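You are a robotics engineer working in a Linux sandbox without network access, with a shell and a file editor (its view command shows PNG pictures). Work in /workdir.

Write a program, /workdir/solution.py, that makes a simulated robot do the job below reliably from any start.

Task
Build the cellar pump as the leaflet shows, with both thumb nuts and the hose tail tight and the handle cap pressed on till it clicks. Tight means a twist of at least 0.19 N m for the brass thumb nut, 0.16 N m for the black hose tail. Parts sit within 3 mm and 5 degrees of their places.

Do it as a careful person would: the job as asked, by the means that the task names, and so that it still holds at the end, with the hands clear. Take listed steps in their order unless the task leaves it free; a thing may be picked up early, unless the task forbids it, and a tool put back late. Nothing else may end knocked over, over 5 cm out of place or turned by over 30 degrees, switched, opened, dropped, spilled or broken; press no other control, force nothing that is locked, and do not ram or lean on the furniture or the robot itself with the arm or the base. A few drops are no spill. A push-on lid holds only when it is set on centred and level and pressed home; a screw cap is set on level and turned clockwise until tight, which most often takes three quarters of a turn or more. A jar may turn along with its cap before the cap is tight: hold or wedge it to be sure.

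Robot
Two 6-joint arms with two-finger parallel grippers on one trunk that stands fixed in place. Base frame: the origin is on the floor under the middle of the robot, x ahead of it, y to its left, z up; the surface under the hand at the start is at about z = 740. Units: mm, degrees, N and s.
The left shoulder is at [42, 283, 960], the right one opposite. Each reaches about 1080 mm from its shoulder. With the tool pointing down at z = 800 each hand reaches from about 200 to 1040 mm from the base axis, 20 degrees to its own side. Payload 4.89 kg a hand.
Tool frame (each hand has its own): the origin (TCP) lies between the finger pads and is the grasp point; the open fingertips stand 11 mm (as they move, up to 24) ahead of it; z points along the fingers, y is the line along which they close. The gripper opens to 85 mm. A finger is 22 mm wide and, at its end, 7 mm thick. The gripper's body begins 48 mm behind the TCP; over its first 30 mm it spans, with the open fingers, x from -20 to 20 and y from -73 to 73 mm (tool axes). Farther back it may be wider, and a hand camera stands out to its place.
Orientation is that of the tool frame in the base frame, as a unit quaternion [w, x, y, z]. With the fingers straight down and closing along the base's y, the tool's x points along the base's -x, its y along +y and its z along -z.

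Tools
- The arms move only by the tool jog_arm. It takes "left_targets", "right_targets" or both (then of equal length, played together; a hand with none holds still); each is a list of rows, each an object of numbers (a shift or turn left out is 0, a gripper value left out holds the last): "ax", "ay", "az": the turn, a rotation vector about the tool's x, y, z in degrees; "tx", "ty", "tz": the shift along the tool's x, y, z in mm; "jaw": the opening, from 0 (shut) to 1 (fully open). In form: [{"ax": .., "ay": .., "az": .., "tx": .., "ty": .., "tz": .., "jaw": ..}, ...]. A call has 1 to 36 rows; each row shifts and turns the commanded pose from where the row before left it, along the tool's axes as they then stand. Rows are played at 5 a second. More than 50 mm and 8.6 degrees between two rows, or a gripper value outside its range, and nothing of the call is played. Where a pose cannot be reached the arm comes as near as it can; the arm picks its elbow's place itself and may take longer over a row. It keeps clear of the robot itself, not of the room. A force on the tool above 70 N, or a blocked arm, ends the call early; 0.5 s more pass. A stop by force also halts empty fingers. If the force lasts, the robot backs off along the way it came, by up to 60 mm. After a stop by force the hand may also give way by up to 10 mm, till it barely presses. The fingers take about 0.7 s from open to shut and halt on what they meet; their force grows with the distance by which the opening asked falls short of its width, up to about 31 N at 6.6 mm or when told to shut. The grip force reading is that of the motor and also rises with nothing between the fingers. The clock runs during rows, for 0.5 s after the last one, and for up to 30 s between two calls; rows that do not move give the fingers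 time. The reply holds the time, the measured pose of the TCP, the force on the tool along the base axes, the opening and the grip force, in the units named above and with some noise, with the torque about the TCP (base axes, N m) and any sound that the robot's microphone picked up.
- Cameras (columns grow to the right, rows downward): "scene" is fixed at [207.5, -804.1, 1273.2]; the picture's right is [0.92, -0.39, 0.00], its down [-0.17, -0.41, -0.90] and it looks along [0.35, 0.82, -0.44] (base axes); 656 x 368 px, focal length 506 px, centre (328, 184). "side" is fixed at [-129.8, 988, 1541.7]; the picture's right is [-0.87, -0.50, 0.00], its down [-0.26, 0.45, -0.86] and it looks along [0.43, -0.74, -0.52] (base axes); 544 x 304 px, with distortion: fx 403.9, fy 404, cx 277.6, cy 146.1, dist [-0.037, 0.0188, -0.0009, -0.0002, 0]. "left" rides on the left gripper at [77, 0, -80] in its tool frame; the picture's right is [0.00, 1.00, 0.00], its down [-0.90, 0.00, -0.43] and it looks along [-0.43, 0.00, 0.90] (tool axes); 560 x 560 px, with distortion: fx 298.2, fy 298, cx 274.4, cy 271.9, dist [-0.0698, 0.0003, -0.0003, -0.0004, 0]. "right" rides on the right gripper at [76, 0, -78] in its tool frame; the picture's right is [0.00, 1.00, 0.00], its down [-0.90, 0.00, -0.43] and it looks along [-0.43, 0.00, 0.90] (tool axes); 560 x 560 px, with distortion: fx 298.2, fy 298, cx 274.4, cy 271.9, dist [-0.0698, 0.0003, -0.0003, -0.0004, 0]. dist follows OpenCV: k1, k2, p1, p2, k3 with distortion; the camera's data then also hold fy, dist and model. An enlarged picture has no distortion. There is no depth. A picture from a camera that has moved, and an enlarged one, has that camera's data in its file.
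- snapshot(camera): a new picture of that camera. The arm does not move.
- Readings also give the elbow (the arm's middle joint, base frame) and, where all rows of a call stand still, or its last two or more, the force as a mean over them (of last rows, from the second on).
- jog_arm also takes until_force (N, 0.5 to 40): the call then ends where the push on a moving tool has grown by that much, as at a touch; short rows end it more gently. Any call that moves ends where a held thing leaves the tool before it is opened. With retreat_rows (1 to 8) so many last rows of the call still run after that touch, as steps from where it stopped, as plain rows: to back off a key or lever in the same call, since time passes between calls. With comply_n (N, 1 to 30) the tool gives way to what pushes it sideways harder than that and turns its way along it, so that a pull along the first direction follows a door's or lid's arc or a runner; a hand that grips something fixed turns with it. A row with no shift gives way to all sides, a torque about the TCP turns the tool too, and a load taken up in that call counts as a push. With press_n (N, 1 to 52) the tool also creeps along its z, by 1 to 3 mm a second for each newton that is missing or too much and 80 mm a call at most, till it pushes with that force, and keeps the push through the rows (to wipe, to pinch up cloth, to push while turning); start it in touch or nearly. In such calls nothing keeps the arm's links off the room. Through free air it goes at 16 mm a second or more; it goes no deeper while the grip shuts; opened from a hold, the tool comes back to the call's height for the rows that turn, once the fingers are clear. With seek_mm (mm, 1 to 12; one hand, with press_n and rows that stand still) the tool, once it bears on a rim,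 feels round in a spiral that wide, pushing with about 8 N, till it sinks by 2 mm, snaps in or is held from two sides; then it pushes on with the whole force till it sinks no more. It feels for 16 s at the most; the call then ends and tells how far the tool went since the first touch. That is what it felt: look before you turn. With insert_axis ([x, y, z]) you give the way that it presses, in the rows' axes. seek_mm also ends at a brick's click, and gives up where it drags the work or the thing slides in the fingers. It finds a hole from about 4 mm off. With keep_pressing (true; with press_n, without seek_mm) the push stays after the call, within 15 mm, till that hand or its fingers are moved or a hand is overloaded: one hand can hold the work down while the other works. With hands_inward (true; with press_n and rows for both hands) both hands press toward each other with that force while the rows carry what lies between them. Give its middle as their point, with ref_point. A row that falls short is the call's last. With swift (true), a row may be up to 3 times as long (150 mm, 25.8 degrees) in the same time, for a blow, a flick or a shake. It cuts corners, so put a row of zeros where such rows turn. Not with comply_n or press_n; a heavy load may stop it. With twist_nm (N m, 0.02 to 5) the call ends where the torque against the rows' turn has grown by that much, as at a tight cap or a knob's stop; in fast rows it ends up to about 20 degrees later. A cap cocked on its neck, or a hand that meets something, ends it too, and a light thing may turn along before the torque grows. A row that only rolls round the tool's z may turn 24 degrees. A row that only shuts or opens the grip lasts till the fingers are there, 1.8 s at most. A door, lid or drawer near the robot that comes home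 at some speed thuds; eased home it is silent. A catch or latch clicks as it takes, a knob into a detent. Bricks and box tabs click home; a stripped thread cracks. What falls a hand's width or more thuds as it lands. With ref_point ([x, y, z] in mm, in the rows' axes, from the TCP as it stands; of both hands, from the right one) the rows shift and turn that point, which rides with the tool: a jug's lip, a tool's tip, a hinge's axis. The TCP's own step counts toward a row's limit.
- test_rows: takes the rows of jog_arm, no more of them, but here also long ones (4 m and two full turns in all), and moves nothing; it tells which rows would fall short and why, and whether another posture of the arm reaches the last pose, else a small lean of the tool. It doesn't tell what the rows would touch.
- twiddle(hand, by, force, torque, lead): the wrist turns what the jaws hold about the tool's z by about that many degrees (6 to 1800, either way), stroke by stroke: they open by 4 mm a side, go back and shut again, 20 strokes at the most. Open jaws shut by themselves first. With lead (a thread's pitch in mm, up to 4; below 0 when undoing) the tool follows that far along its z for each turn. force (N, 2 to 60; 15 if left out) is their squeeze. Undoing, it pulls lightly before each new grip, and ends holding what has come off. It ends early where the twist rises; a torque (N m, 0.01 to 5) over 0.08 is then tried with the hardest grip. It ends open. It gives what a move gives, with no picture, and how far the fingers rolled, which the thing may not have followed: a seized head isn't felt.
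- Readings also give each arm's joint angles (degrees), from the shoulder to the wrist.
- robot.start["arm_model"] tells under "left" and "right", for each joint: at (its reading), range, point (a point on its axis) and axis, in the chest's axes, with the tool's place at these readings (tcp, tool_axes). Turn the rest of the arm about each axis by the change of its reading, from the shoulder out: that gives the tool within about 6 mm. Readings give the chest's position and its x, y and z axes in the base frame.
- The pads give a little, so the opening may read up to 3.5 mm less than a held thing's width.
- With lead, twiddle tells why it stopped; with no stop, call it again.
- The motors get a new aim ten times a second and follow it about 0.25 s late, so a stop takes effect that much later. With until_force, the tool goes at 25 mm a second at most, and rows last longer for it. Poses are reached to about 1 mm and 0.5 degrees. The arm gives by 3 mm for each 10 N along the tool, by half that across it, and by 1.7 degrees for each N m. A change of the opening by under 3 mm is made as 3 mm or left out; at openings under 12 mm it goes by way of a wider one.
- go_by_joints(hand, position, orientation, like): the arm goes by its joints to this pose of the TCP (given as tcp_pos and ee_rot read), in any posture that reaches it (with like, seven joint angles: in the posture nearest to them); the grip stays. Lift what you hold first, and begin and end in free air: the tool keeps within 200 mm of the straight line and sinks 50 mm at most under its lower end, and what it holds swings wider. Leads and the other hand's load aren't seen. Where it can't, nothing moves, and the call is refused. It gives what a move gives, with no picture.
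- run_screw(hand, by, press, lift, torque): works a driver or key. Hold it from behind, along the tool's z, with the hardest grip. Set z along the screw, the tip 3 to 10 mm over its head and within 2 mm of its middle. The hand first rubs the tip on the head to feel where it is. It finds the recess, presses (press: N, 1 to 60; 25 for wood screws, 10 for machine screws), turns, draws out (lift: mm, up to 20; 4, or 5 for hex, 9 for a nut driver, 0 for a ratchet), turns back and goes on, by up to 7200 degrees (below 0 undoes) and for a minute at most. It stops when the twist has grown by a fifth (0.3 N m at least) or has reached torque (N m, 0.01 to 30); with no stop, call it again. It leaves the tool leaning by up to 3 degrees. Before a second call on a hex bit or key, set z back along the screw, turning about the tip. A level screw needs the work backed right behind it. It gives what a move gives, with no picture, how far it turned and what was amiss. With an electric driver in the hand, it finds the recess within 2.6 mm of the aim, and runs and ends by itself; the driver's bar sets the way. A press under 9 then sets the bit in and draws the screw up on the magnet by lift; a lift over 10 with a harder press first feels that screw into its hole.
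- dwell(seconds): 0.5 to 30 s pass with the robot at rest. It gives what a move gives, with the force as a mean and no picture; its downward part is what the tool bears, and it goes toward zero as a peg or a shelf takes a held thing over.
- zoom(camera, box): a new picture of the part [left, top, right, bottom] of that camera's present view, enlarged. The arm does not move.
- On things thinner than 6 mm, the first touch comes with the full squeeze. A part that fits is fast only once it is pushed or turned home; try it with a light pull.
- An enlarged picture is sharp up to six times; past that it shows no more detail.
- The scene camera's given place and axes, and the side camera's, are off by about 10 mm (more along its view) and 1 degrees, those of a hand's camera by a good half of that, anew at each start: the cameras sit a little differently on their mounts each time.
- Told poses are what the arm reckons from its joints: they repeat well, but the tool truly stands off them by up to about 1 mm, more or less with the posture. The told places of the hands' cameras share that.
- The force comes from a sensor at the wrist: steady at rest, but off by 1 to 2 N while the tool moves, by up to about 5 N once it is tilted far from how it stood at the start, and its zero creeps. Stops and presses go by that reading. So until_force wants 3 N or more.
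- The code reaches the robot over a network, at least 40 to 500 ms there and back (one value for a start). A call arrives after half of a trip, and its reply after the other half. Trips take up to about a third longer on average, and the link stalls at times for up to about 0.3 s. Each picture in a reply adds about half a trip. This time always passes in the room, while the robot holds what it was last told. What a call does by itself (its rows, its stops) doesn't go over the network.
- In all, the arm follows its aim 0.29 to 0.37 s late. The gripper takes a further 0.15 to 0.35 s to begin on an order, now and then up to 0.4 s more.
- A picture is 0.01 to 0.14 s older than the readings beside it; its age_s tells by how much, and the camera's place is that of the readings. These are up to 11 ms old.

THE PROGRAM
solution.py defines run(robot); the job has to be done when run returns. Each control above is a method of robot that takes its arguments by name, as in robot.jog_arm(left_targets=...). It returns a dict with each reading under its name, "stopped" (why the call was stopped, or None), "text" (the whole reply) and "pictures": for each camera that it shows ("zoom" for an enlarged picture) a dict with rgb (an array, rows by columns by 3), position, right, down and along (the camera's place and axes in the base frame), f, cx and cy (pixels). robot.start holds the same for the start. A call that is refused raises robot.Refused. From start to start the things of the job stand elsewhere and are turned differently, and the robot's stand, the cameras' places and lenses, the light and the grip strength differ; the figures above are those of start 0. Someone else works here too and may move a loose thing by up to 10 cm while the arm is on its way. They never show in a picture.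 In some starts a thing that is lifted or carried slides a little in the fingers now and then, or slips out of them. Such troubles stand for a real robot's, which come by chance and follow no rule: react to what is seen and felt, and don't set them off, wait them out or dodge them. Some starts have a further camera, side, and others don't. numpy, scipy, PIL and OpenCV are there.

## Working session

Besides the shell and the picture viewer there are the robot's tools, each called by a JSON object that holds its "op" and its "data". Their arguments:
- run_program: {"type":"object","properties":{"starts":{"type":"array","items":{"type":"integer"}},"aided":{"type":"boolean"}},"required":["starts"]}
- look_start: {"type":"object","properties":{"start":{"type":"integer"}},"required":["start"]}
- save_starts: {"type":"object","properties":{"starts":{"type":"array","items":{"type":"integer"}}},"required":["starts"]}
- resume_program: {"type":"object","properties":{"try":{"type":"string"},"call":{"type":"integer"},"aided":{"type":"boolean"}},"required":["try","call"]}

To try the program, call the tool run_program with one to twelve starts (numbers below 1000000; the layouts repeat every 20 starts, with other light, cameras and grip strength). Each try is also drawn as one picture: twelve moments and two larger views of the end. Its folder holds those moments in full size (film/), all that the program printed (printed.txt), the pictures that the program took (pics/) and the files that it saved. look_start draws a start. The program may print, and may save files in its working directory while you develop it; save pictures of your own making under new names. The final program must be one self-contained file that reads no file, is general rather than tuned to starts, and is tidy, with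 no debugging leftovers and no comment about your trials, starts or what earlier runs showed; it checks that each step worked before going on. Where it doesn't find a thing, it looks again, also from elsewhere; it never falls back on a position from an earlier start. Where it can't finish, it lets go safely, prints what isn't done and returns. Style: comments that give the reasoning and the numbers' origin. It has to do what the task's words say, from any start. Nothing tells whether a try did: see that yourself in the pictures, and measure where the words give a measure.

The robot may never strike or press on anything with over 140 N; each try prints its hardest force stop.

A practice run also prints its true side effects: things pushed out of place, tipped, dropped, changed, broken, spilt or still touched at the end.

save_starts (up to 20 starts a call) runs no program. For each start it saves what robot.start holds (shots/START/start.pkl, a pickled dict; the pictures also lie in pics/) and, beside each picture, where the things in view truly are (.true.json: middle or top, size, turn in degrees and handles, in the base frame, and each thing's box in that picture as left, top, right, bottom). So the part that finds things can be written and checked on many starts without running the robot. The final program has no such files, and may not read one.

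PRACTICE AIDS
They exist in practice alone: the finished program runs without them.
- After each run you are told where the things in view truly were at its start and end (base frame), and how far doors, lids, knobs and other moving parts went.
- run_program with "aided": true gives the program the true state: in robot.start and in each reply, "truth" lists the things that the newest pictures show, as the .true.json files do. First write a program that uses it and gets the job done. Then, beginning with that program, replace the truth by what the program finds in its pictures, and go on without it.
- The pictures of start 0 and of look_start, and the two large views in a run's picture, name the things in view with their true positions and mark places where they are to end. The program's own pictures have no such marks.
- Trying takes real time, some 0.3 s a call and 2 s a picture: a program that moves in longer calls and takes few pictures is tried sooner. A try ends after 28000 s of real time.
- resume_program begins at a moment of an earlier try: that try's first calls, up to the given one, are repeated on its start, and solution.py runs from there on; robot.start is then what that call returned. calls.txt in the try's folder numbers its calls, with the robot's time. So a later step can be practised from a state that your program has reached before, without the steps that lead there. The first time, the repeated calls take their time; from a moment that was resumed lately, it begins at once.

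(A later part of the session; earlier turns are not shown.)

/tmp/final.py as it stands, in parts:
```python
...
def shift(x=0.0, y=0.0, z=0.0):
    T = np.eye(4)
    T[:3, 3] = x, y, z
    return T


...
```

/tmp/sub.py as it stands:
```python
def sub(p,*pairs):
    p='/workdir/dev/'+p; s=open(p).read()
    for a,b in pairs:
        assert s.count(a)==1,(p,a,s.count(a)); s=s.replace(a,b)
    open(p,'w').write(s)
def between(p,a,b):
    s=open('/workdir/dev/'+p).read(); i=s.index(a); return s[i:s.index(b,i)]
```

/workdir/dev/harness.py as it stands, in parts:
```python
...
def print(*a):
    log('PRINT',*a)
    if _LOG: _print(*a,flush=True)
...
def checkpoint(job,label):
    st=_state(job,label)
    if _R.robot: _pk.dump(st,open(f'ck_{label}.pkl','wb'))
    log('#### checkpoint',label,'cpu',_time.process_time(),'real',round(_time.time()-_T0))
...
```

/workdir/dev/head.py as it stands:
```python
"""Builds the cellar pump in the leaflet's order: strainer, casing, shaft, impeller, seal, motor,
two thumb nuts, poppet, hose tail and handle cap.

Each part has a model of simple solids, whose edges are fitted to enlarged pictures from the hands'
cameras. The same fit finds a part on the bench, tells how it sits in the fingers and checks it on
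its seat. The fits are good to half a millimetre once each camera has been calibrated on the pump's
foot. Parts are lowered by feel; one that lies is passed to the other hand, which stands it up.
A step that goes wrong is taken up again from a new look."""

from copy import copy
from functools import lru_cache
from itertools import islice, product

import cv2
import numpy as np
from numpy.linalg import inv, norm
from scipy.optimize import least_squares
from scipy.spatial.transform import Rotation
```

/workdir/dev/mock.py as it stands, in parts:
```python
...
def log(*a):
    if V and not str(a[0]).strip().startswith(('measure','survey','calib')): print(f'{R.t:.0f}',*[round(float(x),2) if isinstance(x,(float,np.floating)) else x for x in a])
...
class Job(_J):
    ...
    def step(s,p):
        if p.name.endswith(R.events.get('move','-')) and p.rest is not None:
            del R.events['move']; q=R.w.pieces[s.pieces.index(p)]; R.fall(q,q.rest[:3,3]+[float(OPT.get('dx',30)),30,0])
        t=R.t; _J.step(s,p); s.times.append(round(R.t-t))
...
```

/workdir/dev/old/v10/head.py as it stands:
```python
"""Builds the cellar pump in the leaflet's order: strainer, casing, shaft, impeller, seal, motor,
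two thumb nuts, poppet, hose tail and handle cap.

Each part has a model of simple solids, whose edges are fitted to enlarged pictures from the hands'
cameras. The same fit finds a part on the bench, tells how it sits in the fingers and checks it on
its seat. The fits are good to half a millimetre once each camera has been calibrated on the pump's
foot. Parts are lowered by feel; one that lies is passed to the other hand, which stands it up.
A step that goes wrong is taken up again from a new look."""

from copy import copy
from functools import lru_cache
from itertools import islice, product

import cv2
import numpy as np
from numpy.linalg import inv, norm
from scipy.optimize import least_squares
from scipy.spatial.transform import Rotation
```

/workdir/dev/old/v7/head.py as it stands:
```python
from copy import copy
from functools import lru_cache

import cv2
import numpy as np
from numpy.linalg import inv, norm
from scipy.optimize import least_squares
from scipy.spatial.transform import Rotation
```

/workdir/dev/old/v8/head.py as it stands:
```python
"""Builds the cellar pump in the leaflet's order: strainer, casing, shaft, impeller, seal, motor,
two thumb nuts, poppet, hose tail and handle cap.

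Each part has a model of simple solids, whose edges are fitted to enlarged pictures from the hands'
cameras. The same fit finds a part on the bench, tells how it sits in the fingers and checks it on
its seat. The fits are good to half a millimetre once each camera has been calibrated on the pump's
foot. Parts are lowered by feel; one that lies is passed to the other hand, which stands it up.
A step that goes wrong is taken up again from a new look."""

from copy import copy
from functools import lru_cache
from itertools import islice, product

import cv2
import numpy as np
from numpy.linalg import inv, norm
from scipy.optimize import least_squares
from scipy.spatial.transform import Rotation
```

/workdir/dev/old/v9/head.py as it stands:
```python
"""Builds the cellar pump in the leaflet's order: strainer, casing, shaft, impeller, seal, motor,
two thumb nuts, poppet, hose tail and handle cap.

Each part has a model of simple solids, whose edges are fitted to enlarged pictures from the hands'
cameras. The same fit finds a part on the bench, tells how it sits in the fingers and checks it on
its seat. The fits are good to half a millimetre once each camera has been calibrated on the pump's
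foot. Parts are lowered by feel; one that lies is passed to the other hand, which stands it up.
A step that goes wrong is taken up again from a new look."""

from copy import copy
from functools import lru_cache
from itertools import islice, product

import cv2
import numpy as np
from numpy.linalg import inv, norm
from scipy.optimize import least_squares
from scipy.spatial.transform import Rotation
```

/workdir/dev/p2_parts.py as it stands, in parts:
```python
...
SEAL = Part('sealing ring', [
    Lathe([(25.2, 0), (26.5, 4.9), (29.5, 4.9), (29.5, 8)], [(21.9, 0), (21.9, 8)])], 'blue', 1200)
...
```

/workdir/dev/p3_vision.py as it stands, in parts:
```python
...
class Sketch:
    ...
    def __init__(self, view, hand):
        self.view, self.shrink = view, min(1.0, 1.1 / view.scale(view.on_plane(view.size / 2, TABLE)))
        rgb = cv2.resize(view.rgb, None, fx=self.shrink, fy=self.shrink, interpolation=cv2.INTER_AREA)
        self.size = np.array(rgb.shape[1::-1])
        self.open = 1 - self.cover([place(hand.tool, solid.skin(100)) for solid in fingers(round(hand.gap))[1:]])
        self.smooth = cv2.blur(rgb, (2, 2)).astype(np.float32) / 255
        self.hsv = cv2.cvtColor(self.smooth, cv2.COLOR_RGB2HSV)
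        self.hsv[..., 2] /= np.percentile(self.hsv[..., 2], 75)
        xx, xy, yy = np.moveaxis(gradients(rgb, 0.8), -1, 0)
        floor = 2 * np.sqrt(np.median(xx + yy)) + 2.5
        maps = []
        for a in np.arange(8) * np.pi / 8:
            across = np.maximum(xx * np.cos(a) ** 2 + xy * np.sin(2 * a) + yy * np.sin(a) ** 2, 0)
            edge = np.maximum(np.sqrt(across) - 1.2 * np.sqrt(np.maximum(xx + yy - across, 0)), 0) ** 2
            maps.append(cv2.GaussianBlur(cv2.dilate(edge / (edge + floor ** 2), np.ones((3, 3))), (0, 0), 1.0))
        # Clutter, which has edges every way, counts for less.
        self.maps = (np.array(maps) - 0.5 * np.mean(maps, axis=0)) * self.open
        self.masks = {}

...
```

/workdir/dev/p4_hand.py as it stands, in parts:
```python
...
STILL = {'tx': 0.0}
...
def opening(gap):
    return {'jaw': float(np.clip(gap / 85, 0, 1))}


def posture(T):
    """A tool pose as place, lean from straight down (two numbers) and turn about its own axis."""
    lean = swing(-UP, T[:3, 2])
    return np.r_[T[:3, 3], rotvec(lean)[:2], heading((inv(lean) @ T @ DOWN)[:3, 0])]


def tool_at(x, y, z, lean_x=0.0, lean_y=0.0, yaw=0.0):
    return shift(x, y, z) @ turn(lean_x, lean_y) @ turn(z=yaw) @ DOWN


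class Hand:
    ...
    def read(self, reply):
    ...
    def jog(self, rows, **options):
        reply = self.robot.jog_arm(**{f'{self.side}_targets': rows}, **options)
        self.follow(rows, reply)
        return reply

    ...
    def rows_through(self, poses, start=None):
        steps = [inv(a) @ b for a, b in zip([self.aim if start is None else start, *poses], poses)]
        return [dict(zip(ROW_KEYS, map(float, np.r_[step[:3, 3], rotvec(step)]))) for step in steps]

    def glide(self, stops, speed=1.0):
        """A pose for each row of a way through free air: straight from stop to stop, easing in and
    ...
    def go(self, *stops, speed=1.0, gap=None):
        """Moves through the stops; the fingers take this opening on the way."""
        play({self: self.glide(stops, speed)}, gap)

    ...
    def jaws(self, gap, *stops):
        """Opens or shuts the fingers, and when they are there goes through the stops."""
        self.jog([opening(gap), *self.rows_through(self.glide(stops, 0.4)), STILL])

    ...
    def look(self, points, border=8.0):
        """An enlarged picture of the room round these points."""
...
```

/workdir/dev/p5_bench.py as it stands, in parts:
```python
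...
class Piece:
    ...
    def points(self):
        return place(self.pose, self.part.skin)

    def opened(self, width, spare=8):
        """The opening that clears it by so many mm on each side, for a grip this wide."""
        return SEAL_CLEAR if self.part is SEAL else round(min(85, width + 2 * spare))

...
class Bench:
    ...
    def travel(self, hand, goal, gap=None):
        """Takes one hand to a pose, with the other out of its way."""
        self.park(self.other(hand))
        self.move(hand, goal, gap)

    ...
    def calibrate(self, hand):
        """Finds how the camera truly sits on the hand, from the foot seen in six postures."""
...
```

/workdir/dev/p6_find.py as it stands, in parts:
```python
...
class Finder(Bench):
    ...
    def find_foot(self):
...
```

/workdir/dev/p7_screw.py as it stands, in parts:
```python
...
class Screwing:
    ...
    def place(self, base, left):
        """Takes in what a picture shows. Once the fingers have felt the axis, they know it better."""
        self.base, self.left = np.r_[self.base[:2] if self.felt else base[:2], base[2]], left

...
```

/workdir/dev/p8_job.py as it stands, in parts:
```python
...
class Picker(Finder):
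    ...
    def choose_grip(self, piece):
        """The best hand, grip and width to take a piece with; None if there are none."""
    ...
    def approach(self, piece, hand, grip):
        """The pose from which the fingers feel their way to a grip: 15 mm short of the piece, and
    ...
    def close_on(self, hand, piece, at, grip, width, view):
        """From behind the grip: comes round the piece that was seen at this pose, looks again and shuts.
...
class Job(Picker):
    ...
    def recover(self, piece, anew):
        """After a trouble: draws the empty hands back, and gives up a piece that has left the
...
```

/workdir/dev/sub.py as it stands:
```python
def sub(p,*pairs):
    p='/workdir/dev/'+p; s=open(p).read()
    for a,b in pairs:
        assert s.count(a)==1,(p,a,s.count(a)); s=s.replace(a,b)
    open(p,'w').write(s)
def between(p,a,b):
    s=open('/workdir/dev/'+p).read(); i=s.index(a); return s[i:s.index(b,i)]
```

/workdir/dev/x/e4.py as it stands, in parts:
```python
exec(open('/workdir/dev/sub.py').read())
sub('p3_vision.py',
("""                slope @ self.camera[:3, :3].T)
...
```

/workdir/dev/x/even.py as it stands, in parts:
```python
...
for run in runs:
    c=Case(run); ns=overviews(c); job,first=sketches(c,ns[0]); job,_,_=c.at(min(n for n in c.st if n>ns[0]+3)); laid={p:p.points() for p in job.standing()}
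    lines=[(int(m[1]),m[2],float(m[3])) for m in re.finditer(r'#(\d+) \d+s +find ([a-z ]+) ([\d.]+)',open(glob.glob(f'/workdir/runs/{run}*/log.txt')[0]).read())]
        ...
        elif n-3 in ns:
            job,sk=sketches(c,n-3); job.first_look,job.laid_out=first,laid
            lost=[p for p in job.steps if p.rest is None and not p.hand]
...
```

```bash
cd /workdir/dev; (python3 t_find.py 036_start32 036_start41 036_start50 036_start52 036_start55 036_start60 036_start61 036_start62 036_start63 036_start64 036_start65 036_start111 > /tmp/f1.txt 2>&1 &  python3 t_find.py 027_start40 027_start42 027_start43 027_start45 027_start49 027_start51 027_start53 028_start44 028_start46 028_start47 028_start48 028_start56 028_start59 026_start54 026_start57 026_start58 > /tmp/f2.txt 2>&1; wait); cat /tmp/f1.txt /tmp/f2.txt
```

```text
036_start32 41 casi 0.60 e1|moto 0.55 e2|cap 0.56 e2|impe 0.56 e2|tail 0.48 e1|ring 0.66 e2|ring 0.74 e1|nut 0.72 e2|nut 0.63 e2|popp 0.51 e2|shaf 1.00 e1 23s
036_start41 41 casi 0.63 e1|moto 0.54 e1|cap 0.59 e2|impe 0.66 e1|tail 0.60 e2|ring 0.65 e0|ring 0.71 e1|nut 0.74 e1|nut 0.64 e1|popp 0.35 e1|shaf 1.00 e0 26s
036_start50 41 casi 0.67 e0|moto 0.50 e1|cap 0.61 e2|impe 0.62 e1|tail 0.64 e1|ring 0.72 e1|ring 0.64 e3|nut 0.75 e2|nut 0.65 e2|popp 0.29 e1|shaf 1.00 e1 26s
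036_start52 41 casi 0.66 e1|moto 0.57 e1|cap 0.60 e2|impe 0.64 e2|tail 0.54 e2|ring 0.78 e1|ring 0.76 e1|nut 0.76 e1|nut 0.67 e1|popp 0.51 e1|shaf 1.00 e1 25s
036_start55 41 casi 0.67 e2|moto 0.51 e1|cap 0.59 e2|impe 0.60 e2|tail 0.60 e1|ring 0.72 e2|ring 0.75 e2|nut 0.69 e3|nut 0.69 e2|popp 0.53 e1|shaf 1.00 e1 24s
036_start60 41 casi 0.69 e1|moto 0.51 e0|cap 0.66 e1|impe 0.60 e1|tail 0.58 e1|ring 0.79 e0|ring 0.72 e0|nut 0.88 e2|nut 0.71 e0|popp 0.46 e1|shaf 1.00 e0 22s
036_start61 41 casi 0.66 e1|moto 0.50 e3|cap 0.53 e2|impe 0.62 e2|tail 0.54 e2|ring 0.71 e2|ring 0.74 e1|nut 0.69 e2|nut 0.63 e2|popp 0.32 e2|shaf 1.00 e1 25s
036_start62 41 casi 0.67 e0|moto 0.51 e2|cap 0.58 e2|impe 0.59 e1|tail 0.60 e2|ring 0.73 e1|ring 0.73 e1|nut 0.76 e1|nut 0.70 e1|popp 0.41 e1|shaf 1.00 e1 24s
036_start63 41 casi 0.69 e1|moto 0.50 e1|cap 0.61 e1|impe 0.60 e1|tail 0.61 e1|ring 0.71 e0|ring 0.73 e1|nut 0.68 e1|nut 0.67 e0|popp 0.34 e1|shaf 1.00 e1 24s
036_start64 41 casi 0.73 e0|moto 0.52 e2|cap 0.64 e2|impe 0.65 e2|tail 0.70 e1|ring 0.72 e3|ring 0.70 e1|nut 0.72 e2|nut 0.66 e3|popp 0.39 e1|shaf 1.00 e1 27s
036_start65 41 casi 0.61 e1|moto 0.53 e1|cap 0.61 e2|impe 0.61 e1|tail 0.56 e1|ring 0.65 e1|ring 0.64 e2|nut 0.75 e1|nut 0.64 e1|popp 0.53 e1|shaf 1.00 e1 22s
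036_start111 41 casi 0.68 e1|moto 0.44 e2|cap 0.60 e1|impe 0.61 e2|tail 0.52 e2|ring 0.79 e1|ring 0.65 e1|nut 0.72 e2|nut 0.64 e1|popp 0.41 e2|shaf 1.00 e1 23s
027_start40 41 casi 0.66 e1|moto 0.51 e1|cap 0.45 e2|impe 0.58 e1|tail 0.58 e1|ring 0.65 e2|ring 0.73 e1|nut 0.62 e1|nut 0.58 e1|popp 0.47 e2|shaf 1.00 e1 25s
027_start42 41 casi 0.60 e1|moto 0.50 e1|cap 0.56 e1|impe 0.61 e0|tail 0.59 e2|ring 0.64 e1|ring 0.69 e1|nut 0.69 e1|nut 0.63 e1|popp 0.35 e1|shaf 1.00 e1 25s
027_start43 41 casi 0.66 e0|moto 0.52 e1|cap 0.58 e2|impe 0.59 e0|tail 0.64 e2|ring 0.74 e1|ring 0.71 e1|nut 0.73 e1|nut 0.72 e2|popp 0.38 e1|shaf 1.00 e1 26s
027_start45 41 casi 0.67 e1|moto 0.42 e3|cap 0.57 e2|impe 0.65 e2|tail 0.58 e1|ring 0.78 e2|ring 0.65 e2|nut 0.76 e2|nut 0.74 e2|popp 0.46 e2|shaf 1.00 e1 26s
027_start49 41 casi 0.70 e1|moto 0.43 e1|cap 0.62 e1|impe 0.63 e1|tail 0.51 e1|ring 0.72 e1|ring 0.70 e1|nut 0.68 e2|nut 0.66 e1|popp 0.24 e1|shaf 1.00 e0 26s
027_start51 41 casi 0.70 e1|moto 0.52 e1|cap 0.65 e1|impe 0.67 e1|tail 0.54 e2|ring 0.78 e1|ring 0.64 e1|nut 0.76 e1|nut 0.69 e1|popp 0.43 e2|shaf 1.00 e1 23s
027_start53 41 casi 0.68 e1|moto 0.50 e1|cap 0.56 e1|impe 0.60 e1|tail 0.68 e3|ring 0.68 e1|ring 0.66 e3|nut 0.61 e1|nut 0.58 e1|popp 0.47 e1|shaf 1.00 e0 25s
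028_start44 41 casi 0.72 e1|moto 0.48 e1|cap 0.60 e1|impe 0.59 e0|tail 0.67 e1|ring 0.72 e1|ring 0.72 e1|nut 0.71 e0|nut 0.65 e1|popp 0.37 e1|shaf 1.00 e1 28s
028_start46 41 casi 0.70 e0|moto 0.50 e1|cap 0.66 e1|impe 0.61 e1|tail 0.67 e2|ring 0.76 e1|ring 0.74 e1|nut 0.74 e1|nut 0.70 e1|popp 0.47 e1|shaf 1.00 e1 25s
028_start47 41 casi 0.69 e1|moto 0.51 e0|cap 0.62 e1|impe 0.62 e1|tail 0.58 e1|ring 0.78 e1|ring 0.69 e0|nut 0.73 e1|nut 0.72 e0|popp 0.43 e1|shaf 1.00 e0 23s
028_start48 41 casi 0.67 e1|moto 0.51 e1|cap 0.59 e1|impe 0.66 e1|tail 0.59 e1|ring 0.75 e1|ring 0.74 e1|nut 0.68 e1|nut 0.66 e1|popp 0.40 e1|shaf 1.00 e1 22s
028_start56 41 casi 0.71 e2|moto 0.50 e1|cap 0.57 e0|impe 0.56 e1|tail 0.50 e2|ring 0.76 e2|ring 0.61 e1|nut 0.78 e2|nut 0.66 e1|popp 0.37 e1|shaf 1.00 e1 24s
028_start59 41 casi 0.67 e2|moto 0.49 e1|cap 0.64 e1|impe 0.65 e1|tail 0.55 e1|ring 0.73 e1|ring 0.70 e1|nut 0.70 e1|nut 0.68 e1|popp 0.49 e0|shaf 1.00 e1 23s
026_start54 46 casi 0.65 e1|moto 0.44 e1|cap 0.62 e1|impe 0.61 e1|tail 0.59 e1|ring 0.76 e1|ring 0.75 e1|nut 0.72 e1|nut 0.66 e1|popp 0.33 e1|shaf 1.00 e1 24s
026_start57 41 casi 0.67 e1|moto 0.51 e1|cap 0.58 e1|impe 0.54 e1|tail 0.62 e3|ring 0.73 e0|ring 0.76 e0|nut 0.70 e0|nut 0.66 e0|popp 0.55 e1|shaf 1.00 e1 23s
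026_start58 39 casi 0.66 e1|moto 0.55 e1|cap 0.66 e1|impe 0.65 e1|tail 0.70 e2|ring 0.76 e1|ring 0.73 e1|nut 0.71 e1|nut 0.57 e1|popp 0.42 e1|shaf 1.00 e1 26s
```

```bash
cd /workdir/dev; cat devlib.py; tail -30 ../runs/036_start64/log.txt | cut -c1-200; tail -5 ../runs/036_start64/printed.txt
```

```text
# dev only: load the program's parts and helpers for drawing
import pickle,sys,glob,time
sys.path.insert(0,'/workdir/dev')
from mont import mont
for f in ['/workdir/dev/head.py']+sorted(glob.glob('/workdir/dev/p[0-9]*.py')): exec(compile(open(f).read(),f,'exec'))
np.set_printoptions(precision=2,suppress=True,linewidth=170)
def load(f): return pickle.load(open(f,'rb'))
def draw(v,items,gamma=0.7,screens=()):
    a=(255*(v.rgb[:,:,::-1]/255.)**gamma).astype(np.uint8)
    for k,(solids,T) in enumerate(items):
        p,t=v.seen_edges(solids,T,max(.4,6/v.scale(T[:3,3])),screens)
        for u in v.pixels(place(T,p)): cv2.circle(a,(int(round(u[0]*4)),int(round(u[1]*4))),3,[(255,0,255),(0,255,0),(0,0,255)][k%3],-1,cv2.LINE_AA,2)
    return a
def tape(run):
    out=[]
    with open(sorted(glob.glob(f'/workdir/runs/{run}*/tape.pkl'),key=len)[0],'rb') as f:
        while True:
            try: out.append(pickle.load(f))
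            except EOFError: return out
def pic(t,n):
    p=dict(list(t[n][2]['pictures'].values())[0]); p['rgb']=cv2.imdecode(p['rgb'],1); return p
def bgr(t,n,g=0.75):
    a=(255*(pic(t,n)['rgb'][:,:,::-1]/255.)**g).astype(np.uint8); cv2.putText(a,str(n),(5,25),0,.8,(0,0,255),2); return a
def toolof(r,side):
    w,*v=r[side+'_ee_rot']; T=shift(*r[side+'_tcp_pos']); T[:3,:3]=Rotation.from_quat([*v,w]).as_matrix(); return T
def offline(args,hook=None):
    """replay a tape offline with the current code: offline(['replay','008','100'])"""
    import build
    g={'__name__':'sol'}; exec(compile(build.dev(args),'sol','exec'),g)
    if hook: hook(g)
    try: g['run'](None)
    except g['_End'] as e: print('END',e)
    return g
def jobat(run,label):
    """the job as it stood at a checkpoint"""
    t=tape(run); st=load(glob.glob(f'/workdir/runs/{run}*/ck_{label}.pkl')[0])
    class R: pass
    r=R(); r.start=dict(t[0][2]); r.start['pictures']={k:{**p,'rgb':cv2.imdecode(p['rgb'],1)} for k,p in r.start['pictures'].items()}
    job=Job(r); vars(job).update(st['job'])
    for p,(d,k) in zip(job.pieces,st['pieces']): vars(p).update(d); p.hand=None if k is None else job.hands[k]
    for h,d in zip(job.hands,st['hands']): vars(h).update(d)
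    return job,t
def log(*a): print(*a)
def checkpoint(*a): pass
NAMES={'strainer ring':'slotted strainer ring','casing':'yellow pump casing','shaft':'white ceramic shaft','impeller':'red impeller','sealing ring':'blue sealing ring','motor':'pump motor','thumb nut':'brass thumb nut','valve poppet':'green valve poppet','hose tail':'black hose tail','handle cap':'yellow handle cap'}
def things(r):
    t=r['truth']; return t['things'] if isinstance(t,dict) else t
def robot_of(t):
    class R: pass
    r=R(); r.start=dict(t[0][2]); r.start['pictures']={c:{**p,'rgb':cv2.imdecode(p['rgb'],1)} for c,p in r.start['pictures'].items()}; return r
def states(run):
    out={}
    with open(sorted(glob.glob(f'/workdir/runs/{run}*/states.pkl'),key=len)[0],'rb') as f:
        while True:
            try: s=pickle.load(f); out[s['n']]=s
            except EOFError: return out
class Case:
    """a run's tape with the job's state at each picture"""
    def __init__(s,run): s.t=tape(run); s.st=states(run); s.job=Job(robot_of(s.t))
    def at(s,n):
        import copy
        st=copy.deepcopy(s.st[n]); job=s.job; vars(job).update(st['job'])
        for p,(d,k) in zip(job.pieces,st['pieces']): vars(p).update(d); p.hand=None if k is None else job.hands[k]; p.carried=p.span is not None
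        for h,d in zip(job.hands,st['hands']): vars(h).update(d)
        hand=job.hands[s.t[n][1]['camera']=='left']
        return job,hand,View(pic(s.t,n),hand.correction)
#229 506s     measure thumb nut [ 30.97 138.1    1.51] [-2.17  0.32] -0.0 [0.7  0.71]
#229 506s     measure valve poppet [ 209.4  -110.57    0.05] [0.02 0.01] 0.01 [0.29 0.41]
#229 506s     measure valve poppet [ 209.01 -110.15    0.88] [0.89 1.68] 0.1 [0.29 0.42]
#229 506s     measure sealing ring [ 2.96  1.29 48.91] [-0.   -0.08] 0.0 [0.19 0.24]
#229 506s     measure sealing ring [ 2.74  0.76 49.53] [-1.18 -7.88] 0.12 [0.33 0.31]
#229 506s     measure sealing ring [-0.07  0.89 52.55] [ 0.09 -0.03] -0.34 [0.25 0.26]
#229 506s     measure sealing ring [-0.03  2.97 52.97] [14.34 -1.58] -0.12 [0.38 0.36]
#229 506s     measure sealing ring [-0.53 -0.44 54.74] [ 0.06 -0.  ] -0.0 [0.25 0.27]
#229 506s     measure sealing ring [ 0.14  2.77 53.29] [13.84 -2.02] -0.15 [0.39 0.36]
#229 506s     measure sealing ring [ 27.47 -60.05  30.55] [89.75 59.93] 123.77 [0.28 0.03]
#229 506s     measure sealing ring [ 27.97 -60.8   31.72] [87.84 59.27] 143.8 [0.32 0.04]
#229 506s     measure sealing ring [ 45.66 -51.    31.39] [-46.76 -49.4 ] 136.57 [0.15 0.03]
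#229 506s     measure sealing ring [ 44.92 -52.7   30.91] [-42.23 -50.7 ] 135.84 [0.17 0.04]
#229 506s     measure sealing ring [ 28.44 -64.47  60.42] [98.99 43.22] 113.58 [0.24 0.02]
#229 506s     measure sealing ring [ 28.45 -63.7   58.33] [100.13  43.97] 109.89 [0.24 0.02]
#229 506s     measure sealing ring [ 26.34 -58.67  29.02] [93.31 52.44] 168.71 [0.25 0.01]
#229 506s     measure sealing ring [ 28.72 -59.38  28.6 ] [87.63 59.31] 177.14 [0.3 0. ]
#229 506s     measure sealing ring [ 44.16 -54.13  31.92] [-57.25 -41.26] -175.42 [0.19 0.  ]
#229 506s     measure sealing ring [ 42.79 -55.22  31.91] [-59.32 -39.99] -175.53 [0.21 0.01]
#229 506s     measure sealing ring [ 41.45 -58.91  60.14] [92.65 59.58] 97.43 [0.22 0.01]
#229 506s     measure sealing ring [ 41.15 -58.57  60.94] [94.13 61.  ] 100.51 [0.23 0.01]
#229 506s     measure sealing ring [ 26.91 -75.28  57.97] [-67.81 -24.23] -63.93 [0.15 0.02]
#229 506s     measure sealing ring [ 31.05 -74.73  57.66] [-68.45 -23.63] -64.44 [0.21 0.  ]
#229 506s   find sealing ring 0.13 (array([ 29.96, -67.96,  59.18]), 108)
#229 506s   find sealing ring 0.0 None
#229 506s     measure sealing ring [ 74.16 -39.06   4.63] [0.01 0.01] 0.01 [0.02 0.09]
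#229 506s     measure sealing ring [ 74.22 -38.47   5.25] [ 4.   -0.26] -0.02 [0.03 0.1 ]
#229 506s     measure sealing ring [ 73.45 -40.74  12.73] [-121.34 -132.93] -179.84 [0.02 0.05]
#229 506s     measure sealing ring [ 72.15 -42.43  11.92] [-174.99  -16.89] -179.75 [0.02 0.05]
#229 506s   find sealing ring 0.04 (array([ 74.16, -39.06,   8.63]), 0)
With the sealing ring: the sealing ring is not on its seat.
With the sealing ring: no grip on the sealing ring was found.
With the sealing ring: no grip on the sealing ring was found.
```

```bash
cd /workdir/dev; sed -i 's/run=sys.argv\[1\]; n=int(sys.argv\[2\])/RUN=sys.argv[1]; N0=int(sys.argv[2])/; s/Case(run)/Case(RUN)/; s/sketches(c,n-3)/sketches(c,N0-3)/' x/mem.py; python3 x/mem.py 036_start64 229
```

```text
lib (101, 101)
case (161, 143)
first (324, 324) [41, 180, 185, 203, 208, 226, 231]
ov (455, 455) 1.674386067
ov (514, 514) 5.890882278
0.40158398113460986 (514, 438) 13.95564976 CacheInfo(hits=4165, misses=15, maxsize=None, currsize=15)
```

```bash
cd /workdir/dev; python3 - <<'EOF'
exec(open('/workdir/dev/sub.py').read())
sub('p3_vision.py',("for a in np.arange(8) * np.pi / 8:","for a in np.arange(8, dtype=np.float32) * np.pi / 8:"))
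EOF
python3 /tmp/m2.py; cat lg.sh; grep -v "measure\|survey" ../runs/037_start64/log.txt | cut -c1-260 | head -60
```

```text
(161, 143) 2.3.5
(263, 263)
open (560, 560) uint8 0
smooth (560, 560, 3) float32 3
hsv (560, 560, 3) float32 3
maps (8, 560, 560) float32 9
rgb (560, 560, 3) uint8 0
tensor (560, 560, 3) float32 3
#!/bin/bash
# lg.sh RUN [from [to]] [m] : the log without the many fits of the searches
awk -v a=${2:-0} -v b=${3:-99999} -v m=${4:-0} '{n=substr($1,2)+0} n<a||n>b{next} /   foot \[/{next} /    measure/{k++; buf=buf $0 "\n"; last=$0; next} /  find /{k=0;buf=""} {if(k>0){ if(k<=4||m) printf "%s",buf; else print last " (+" k-1 ")"}; k=0; buf=""; print}' $(ls -d /workdir/runs/$1* | awk "{print length, \$0}" | sort -n | head -1 | cut -d" " -f2)/log.txt | sed 's/np.float64//g; s/  */ /g' | cut -c1-220
#100 233s over [794.  154.3 805.4] gap 14.4 sq 0.2 [ 0.3 -0.1  0.2]
#100 233s    TRUTH  {'centre': [793.0, 155.0, 765.0], 'yaw': -90.0, 'tilt': 0, 'foot_top_z': [761.0, 769.0]}
#100 233s [792.98 154.52 760.3 ]
#102 239s False
#102 239s bears [793.5 154.7 784. ] gap 14.4 sq 0.0 [0.8 0.3 2.9]
#102 239s    TRUTH  {'centre': [793.0, 155.0, 765.0], 'yaw': -90.0, 'tilt': 0, 'foot_top_z': [761.0, 769.0]}
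#103 240s in [792.9 154.6 787.2] gap 14.4 sq 0.1 [ 0.1  0.2 -0.1]
#103 240s    TRUTH  {'centre': [793.0, 155.0, 765.0], 'yaw': -90.0, 'tilt': 0, 'foot_top_z': [761.0, 769.0]}
#104 241s jaws 19 [792.9 154.6 787.3] gap 19.5 sq 0.0 [0.4 0.3 0.2]
#104 241s    TRUTH  {'centre': [793.0, 155.0, 765.0], 'yaw': -90.0, 'tilt': 0, 'foot_top_z': [761.0, 769.0]}
#105 243s jaws 22.5 [792.9 154.6 787.3] gap 22.4 sq 0.1 [0.2 0.3 0.1]
#105 243s    TRUTH  {'centre': [793.0, 155.0, 765.0], 'yaw': -90.0, 'tilt': 0, 'foot_top_z': [761.0, 769.0]}
#106 244s jaws 26 [792.9 154.6 787.3] gap 25.9 sq 0.1 [0.4 0.3 0.4]
#106 244s    TRUTH  {'centre': [793.0, 155.0, 765.0], 'yaw': -90.0, 'tilt': 0, 'foot_top_z': [761.0, 769.0]}
#107 246s jaws 30 [792.8 154.6 787.4] gap 30.1 sq 0.0 [0.3 0.4 0.1]
#107 246s    TRUTH  {'centre': [793.0, 155.0, 765.0], 'yaw': -90.0, 'tilt': 1, 'foot_top_z': [761.0, 770.0]}
#109 248s lifted [793.2 154.9 827.1] gap 30.1 sq 0.1 [-0.1  0.2 -0.3]
#109 248s    TRUTH  {'centre': [793.0, 155.0, 805.0], 'yaw': -90.0, 'tilt': 1, 'foot_top_z': [800.0, 810.0]}
#111 252s over pump [660.9   5.  874. ] gap 30.1 sq 0.0 [0.  0.2 0.1]
#111 252s    TRUTH  {'centre': [661.0, 5.0, 852.0], 'yaw': -89.0, 'tilt': 2, 'foot_top_z': [847.0, 857.0]}
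#112 252s in hand [0.7418373850271401] [ 0.05  0.1  26.76] 1.94
#117 263s False [ 0.37 -0.08 -0.75]
#117 263s lowered [660.3   4.5 826.8] gap 30.1 sq 0.0 [0.8 0.8 4.1]
#117 263s    TRUTH  {'centre': [660.0, 5.0, 805.0], 'yaw': -90.0, 'tilt': 0, 'foot_top_z': [801.0, 809.0]}
#117 263s    TRUTH  {'centre': [659.0, 6.0, 807.0], 'yaw': 144.0, 'tilt': 0, 'foot_top_z': [786.0, 829.0]}
#118 265s closed [660.4   4.2 827.2] gap 20.3 sq 0.0 [ 0.4 -0.7  3.3]
#118 265s    TRUTH  {'centre': [660.0, 5.0, 805.0], 'yaw': -90.0, 'tilt': 0, 'foot_top_z': [801.0, 809.0]}
#120 267s up [660.1   4.3 873.4] gap 20.3 sq 0.1 [ 0.2  0.1 -0.5]
#120 267s    TRUTH  {'centre': [660.0, 5.0, 805.0], 'yaw': -90.0, 'tilt': 1, 'foot_top_z': [801.0, 810.0]}
#120 267s    TRUTH  {'centre': [659.0, 5.0, 807.0], 'yaw': 144.0, 'tilt': 0, 'foot_top_z': [786.0, 829.0]}
#121 267s   sits sealing ring 0.81 [ 0.09  0.5  -0.29] [ 0.83 -0.02  0.  ]
#121 267s sits True
#125 276s False [-0.03  0.02  0.05]
#126 278s regrip [659.9   4.6 827.6] gap 28.0 sq 0.1 [0.  0.1 0.2]
#126 278s    TRUTH  {'centre': [660.0, 5.0, 805.0], 'yaw': -91.0, 'tilt': 2, 'foot_top_z': [801.0, 810.0]}
#127 280s    TRUTH  {'centre': [660.0, 5.0, 807.0], 'yaw': 144.0, 'tilt': 0, 'foot_top_z': [786.0, 829.0]}
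#127 280s over pump [660.1   4.8 872. ] gap 28.0 sq 0.0 [ 0.2  0.  -0.2]
#127 280s    TRUTH  {'centre': [660.0, 5.0, 850.0], 'yaw': -91.0, 'tilt': 2, 'foot_top_z': [845.0, 855.0]}
#128 280s in hand [0.7767086098642579] [-0.26 -0.32 26.79] 1.97
#130 286s False [ 0.03  0.16 -0.05]
#130 286s lowered [660.4   4.9 827.3] gap 28.0 sq 0.1 [-0.6  0.5  4.9]
#130 286s    TRUTH  {'centre': [660.0, 5.0, 805.0], 'yaw': -91.0, 'tilt': 2, 'foot_top_z': [800.0, 810.0]}
#130 286s    TRUTH  {'centre': [660.0, 5.0, 807.0], 'yaw': 144.0, 'tilt': 0, 'foot_top_z': [786.0, 829.0]}
#131 288s closed [660.7   4.7 827.1] gap 18.9 sq 1.8 [0.2 0.1 3.7]
#131 288s    TRUTH  {'centre': [660.0, 5.0, 805.0], 'yaw': -90.0, 'tilt': 0, 'foot_top_z': [801.0, 809.0]}
#133 290s up [660.3   4.7 872.5] gap 18.9 sq 2.2 [ 0.3  0.2 -0.8]
#133 290s    TRUTH  {'centre': [660.0, 5.0, 848.0], 'yaw': -90.0, 'tilt': 1, 'foot_top_z': [844.0, 853.0]}
#133 290s    TRUTH  {'centre': [660.0, 5.0, 853.0], 'yaw': 144.0, 'tilt': 1, 'foot_top_z': [831.0, 875.0]}
#134 290s   sits sealing ring 0.15 [-0.61  0.38  1.35] [0.36 0.93 0.  ]
#134 290s sits False
#136 296s False [ 0.03 -0.34  0.15]
#137 298s regrip [660.4   4.4 827.5] gap 27.5 sq 0.0 [0.3 0.1 0.1]
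#137 298s    TRUTH  {'centre': [660.0, 5.0, 805.0], 'yaw': -90.0, 'tilt': 1, 'foot_top_z': [801.0, 810.0]}
#138 300s    TRUTH  {'centre': [659.0, 5.0, 807.0], 'yaw': 144.0, 'tilt': 0, 'foot_top_z': [786.0, 829.0]}
#138 300s over pump [660.    4.6 872.5] gap 27.5 sq 0.0 [ 0.6 -0.1 -1. ]
#138 300s    TRUTH  {'centre': [660.0, 5.0, 850.0], 'yaw': -90.0, 'tilt': 1, 'foot_top_z': [846.0, 855.0]}
#139 300s in hand [0.7826161975949825] [-0.52  0.1  27.03] 1.06
#141 307s True [ 0.02 -0.43  1.15]
#141 307s lowered [662.1   4.2 828.6] gap 27.5 sq 0.1 [-0.1  0.3  0.8]
#141 307s    TRUTH  {'centre': [662.0, 5.0, 806.0], 'yaw': -89.0, 'tilt': 4, 'foot_top_z': [800.0, 812.0]}
```

```bash
cd /workdir/dev; cat > y_seal.py <<'EOF'
# DEV: up to the seal; it is then taken off again and let fall, twice
NAMES={'sealing ring':'blue sealing ring','impeller':'red impeller'}
def things(r):
    t=r.get('truth',[]); return t['things'] if isinstance(t,dict) else t
def show(robot,name,tag=''):
    for t in things(robot.last):
        if t['name']==NAMES.get(name,name): log('   TRUTH',tag,name,{k:v for k,v in t.items() if k not in('box','size','name')}); return t
class Job(Job):
    def check(s,piece,hands):
        ok=super().check(piece,hands)
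        if piece.part is SEAL: log('CHECK',ok,'gap',hands[0].gap); show(s.robot,'sealing ring'); show(s.robot,'impeller')
        return ok
    def build(s):
        s.find_foot()
        for hand in s.hands: s.calibrate(hand)
        for piece in s.steps[:5]:
            s.step(piece); checkpoint(s,s.steps.index(piece))
        seal=s.steps[4]; rng=np.random.default_rng(int(abs(s.foot[0,3])*1000))
        for k in range(2):
            seal.fitted=seal.done=False; seal.misses=[]
            hand,grip,width=s.choose_grip(seal)
            s.travel(hand,s.approach(seal,hand,grip),seal.opened(width))
            s.close_on(hand,seal,seal.rest,grip,width,hand.look(seal.points(),25))
            hand.go(shift(z=60)@hand.aim,speed=.4); show(s.robot,'impeller','lifted')
            goal=tool_at(*place(s.foot,(-hand.sign*rng.uniform(110,200),rng.uniform(-40,100),0))[:2],hand.tool[2,3]+rng.uniform(0,30),yaw=posture(hand.tool)[5])
            poses=hand.glide([goal],0.6); j=max(0,len(poses)-int(rng.integers(3,6)))
            rows=hand.rows_through(poses); rows[j]={**rows[j],**opening(16)}
            hand.jog(rows+[STILL]*2,swift=True); log('DROP row',j,'of',len(poses)); hand.jaws(29); show(s.robot,'sealing ring','dropped')
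            s.recover(seal,False); checkpoint(s,10+k)
            s.step(seal); print('cycle',k,'done')
ATTEMPTS=4
EOF
python3 build.py; python3 mock.py 0 2>&1 | tail -5
```

```text
2163 lines
With the strainer ring: the strainer ring was not found.
With the strainer ring: the strainer ring was not found.
Stopped, as the strainer ring failed 8 times.
Not done: strainer ring, casing, shaft, impeller, sealing ring, motor, thumb nut, thumb nut, valve poppet, hose tail, handle cap.
   t 299 [] calls 57 cpu 14 {'grip': (30.0, 1), 'bones/10': (36.1, 66), 'gripF': (30.0, 1)} [None, None, None, None, None, None, None, None, None, None, None]
```

```bash
cd /workdir/dev; grep -n "def \|^[A-Za-z].*=" mock.py | head -60
```

```text
4:V='v' in sys.argv[2:]
5:OPT=dict(a.split('=') for a in sys.argv[2:] if '=' in a)
6:def log(*a):
10:    def __init__(s,k):
28:    def note(s,what,v):
30:    def reply(s,stopped=None,text=''):
36:    def on_axis(s,p): 
40:    def jaw(s,h,g):
62:    def fall(s,p,at):
69:    def jog_arm(s,left_targets=(),right_targets=(),swift=False,until_force=None,twist_nm=None,press_n=None,seek_mm=None,insert_axis=None,keep_pressing=None):
104:    def zoom(s,camera,box):
107:def truths(solids):
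110:def fit(solids,T,views,reach,trust,screens=(),axes=None):
114:def search(part,sketches,spots,poses,free=None):
120:    def __init__(s,view,hand): s.view=view
121:    def slide(s,part,T,reach): return 1,T
122:    def news(s,*a): return s
123:    def coloured(s,*a): return np.array([1.])
124:    def area(s,c,p,r): return 70*(norm(p-place(R.w.foot,ARROW))<10)
127:    def __init__(s,r):
129:    def step(s,p):
```

```bash
cd /workdir/dev; sed -i '110i View.evenness=lambda *a: 1.0' mock.py; python3 mock.py 0 2>&1 | tail -2
```

```text
The pump is built.
   t 717 [34, 28, 28, 27, 28, 25, 125, 147, 41, 24, 117, 28] calls 193 cpu 20 {'grip': (1.8, 194), 'bones/10': (26.0, 488), 'gripF': (14.2, 97), 'load': (23.4, 604), 'hands': (10.2, 592)} [0.0, 0.0, 0.0, 0.0, 0.0, 0.0, 0.0, 0.0, 0.0, 0.0, 0.0]
```

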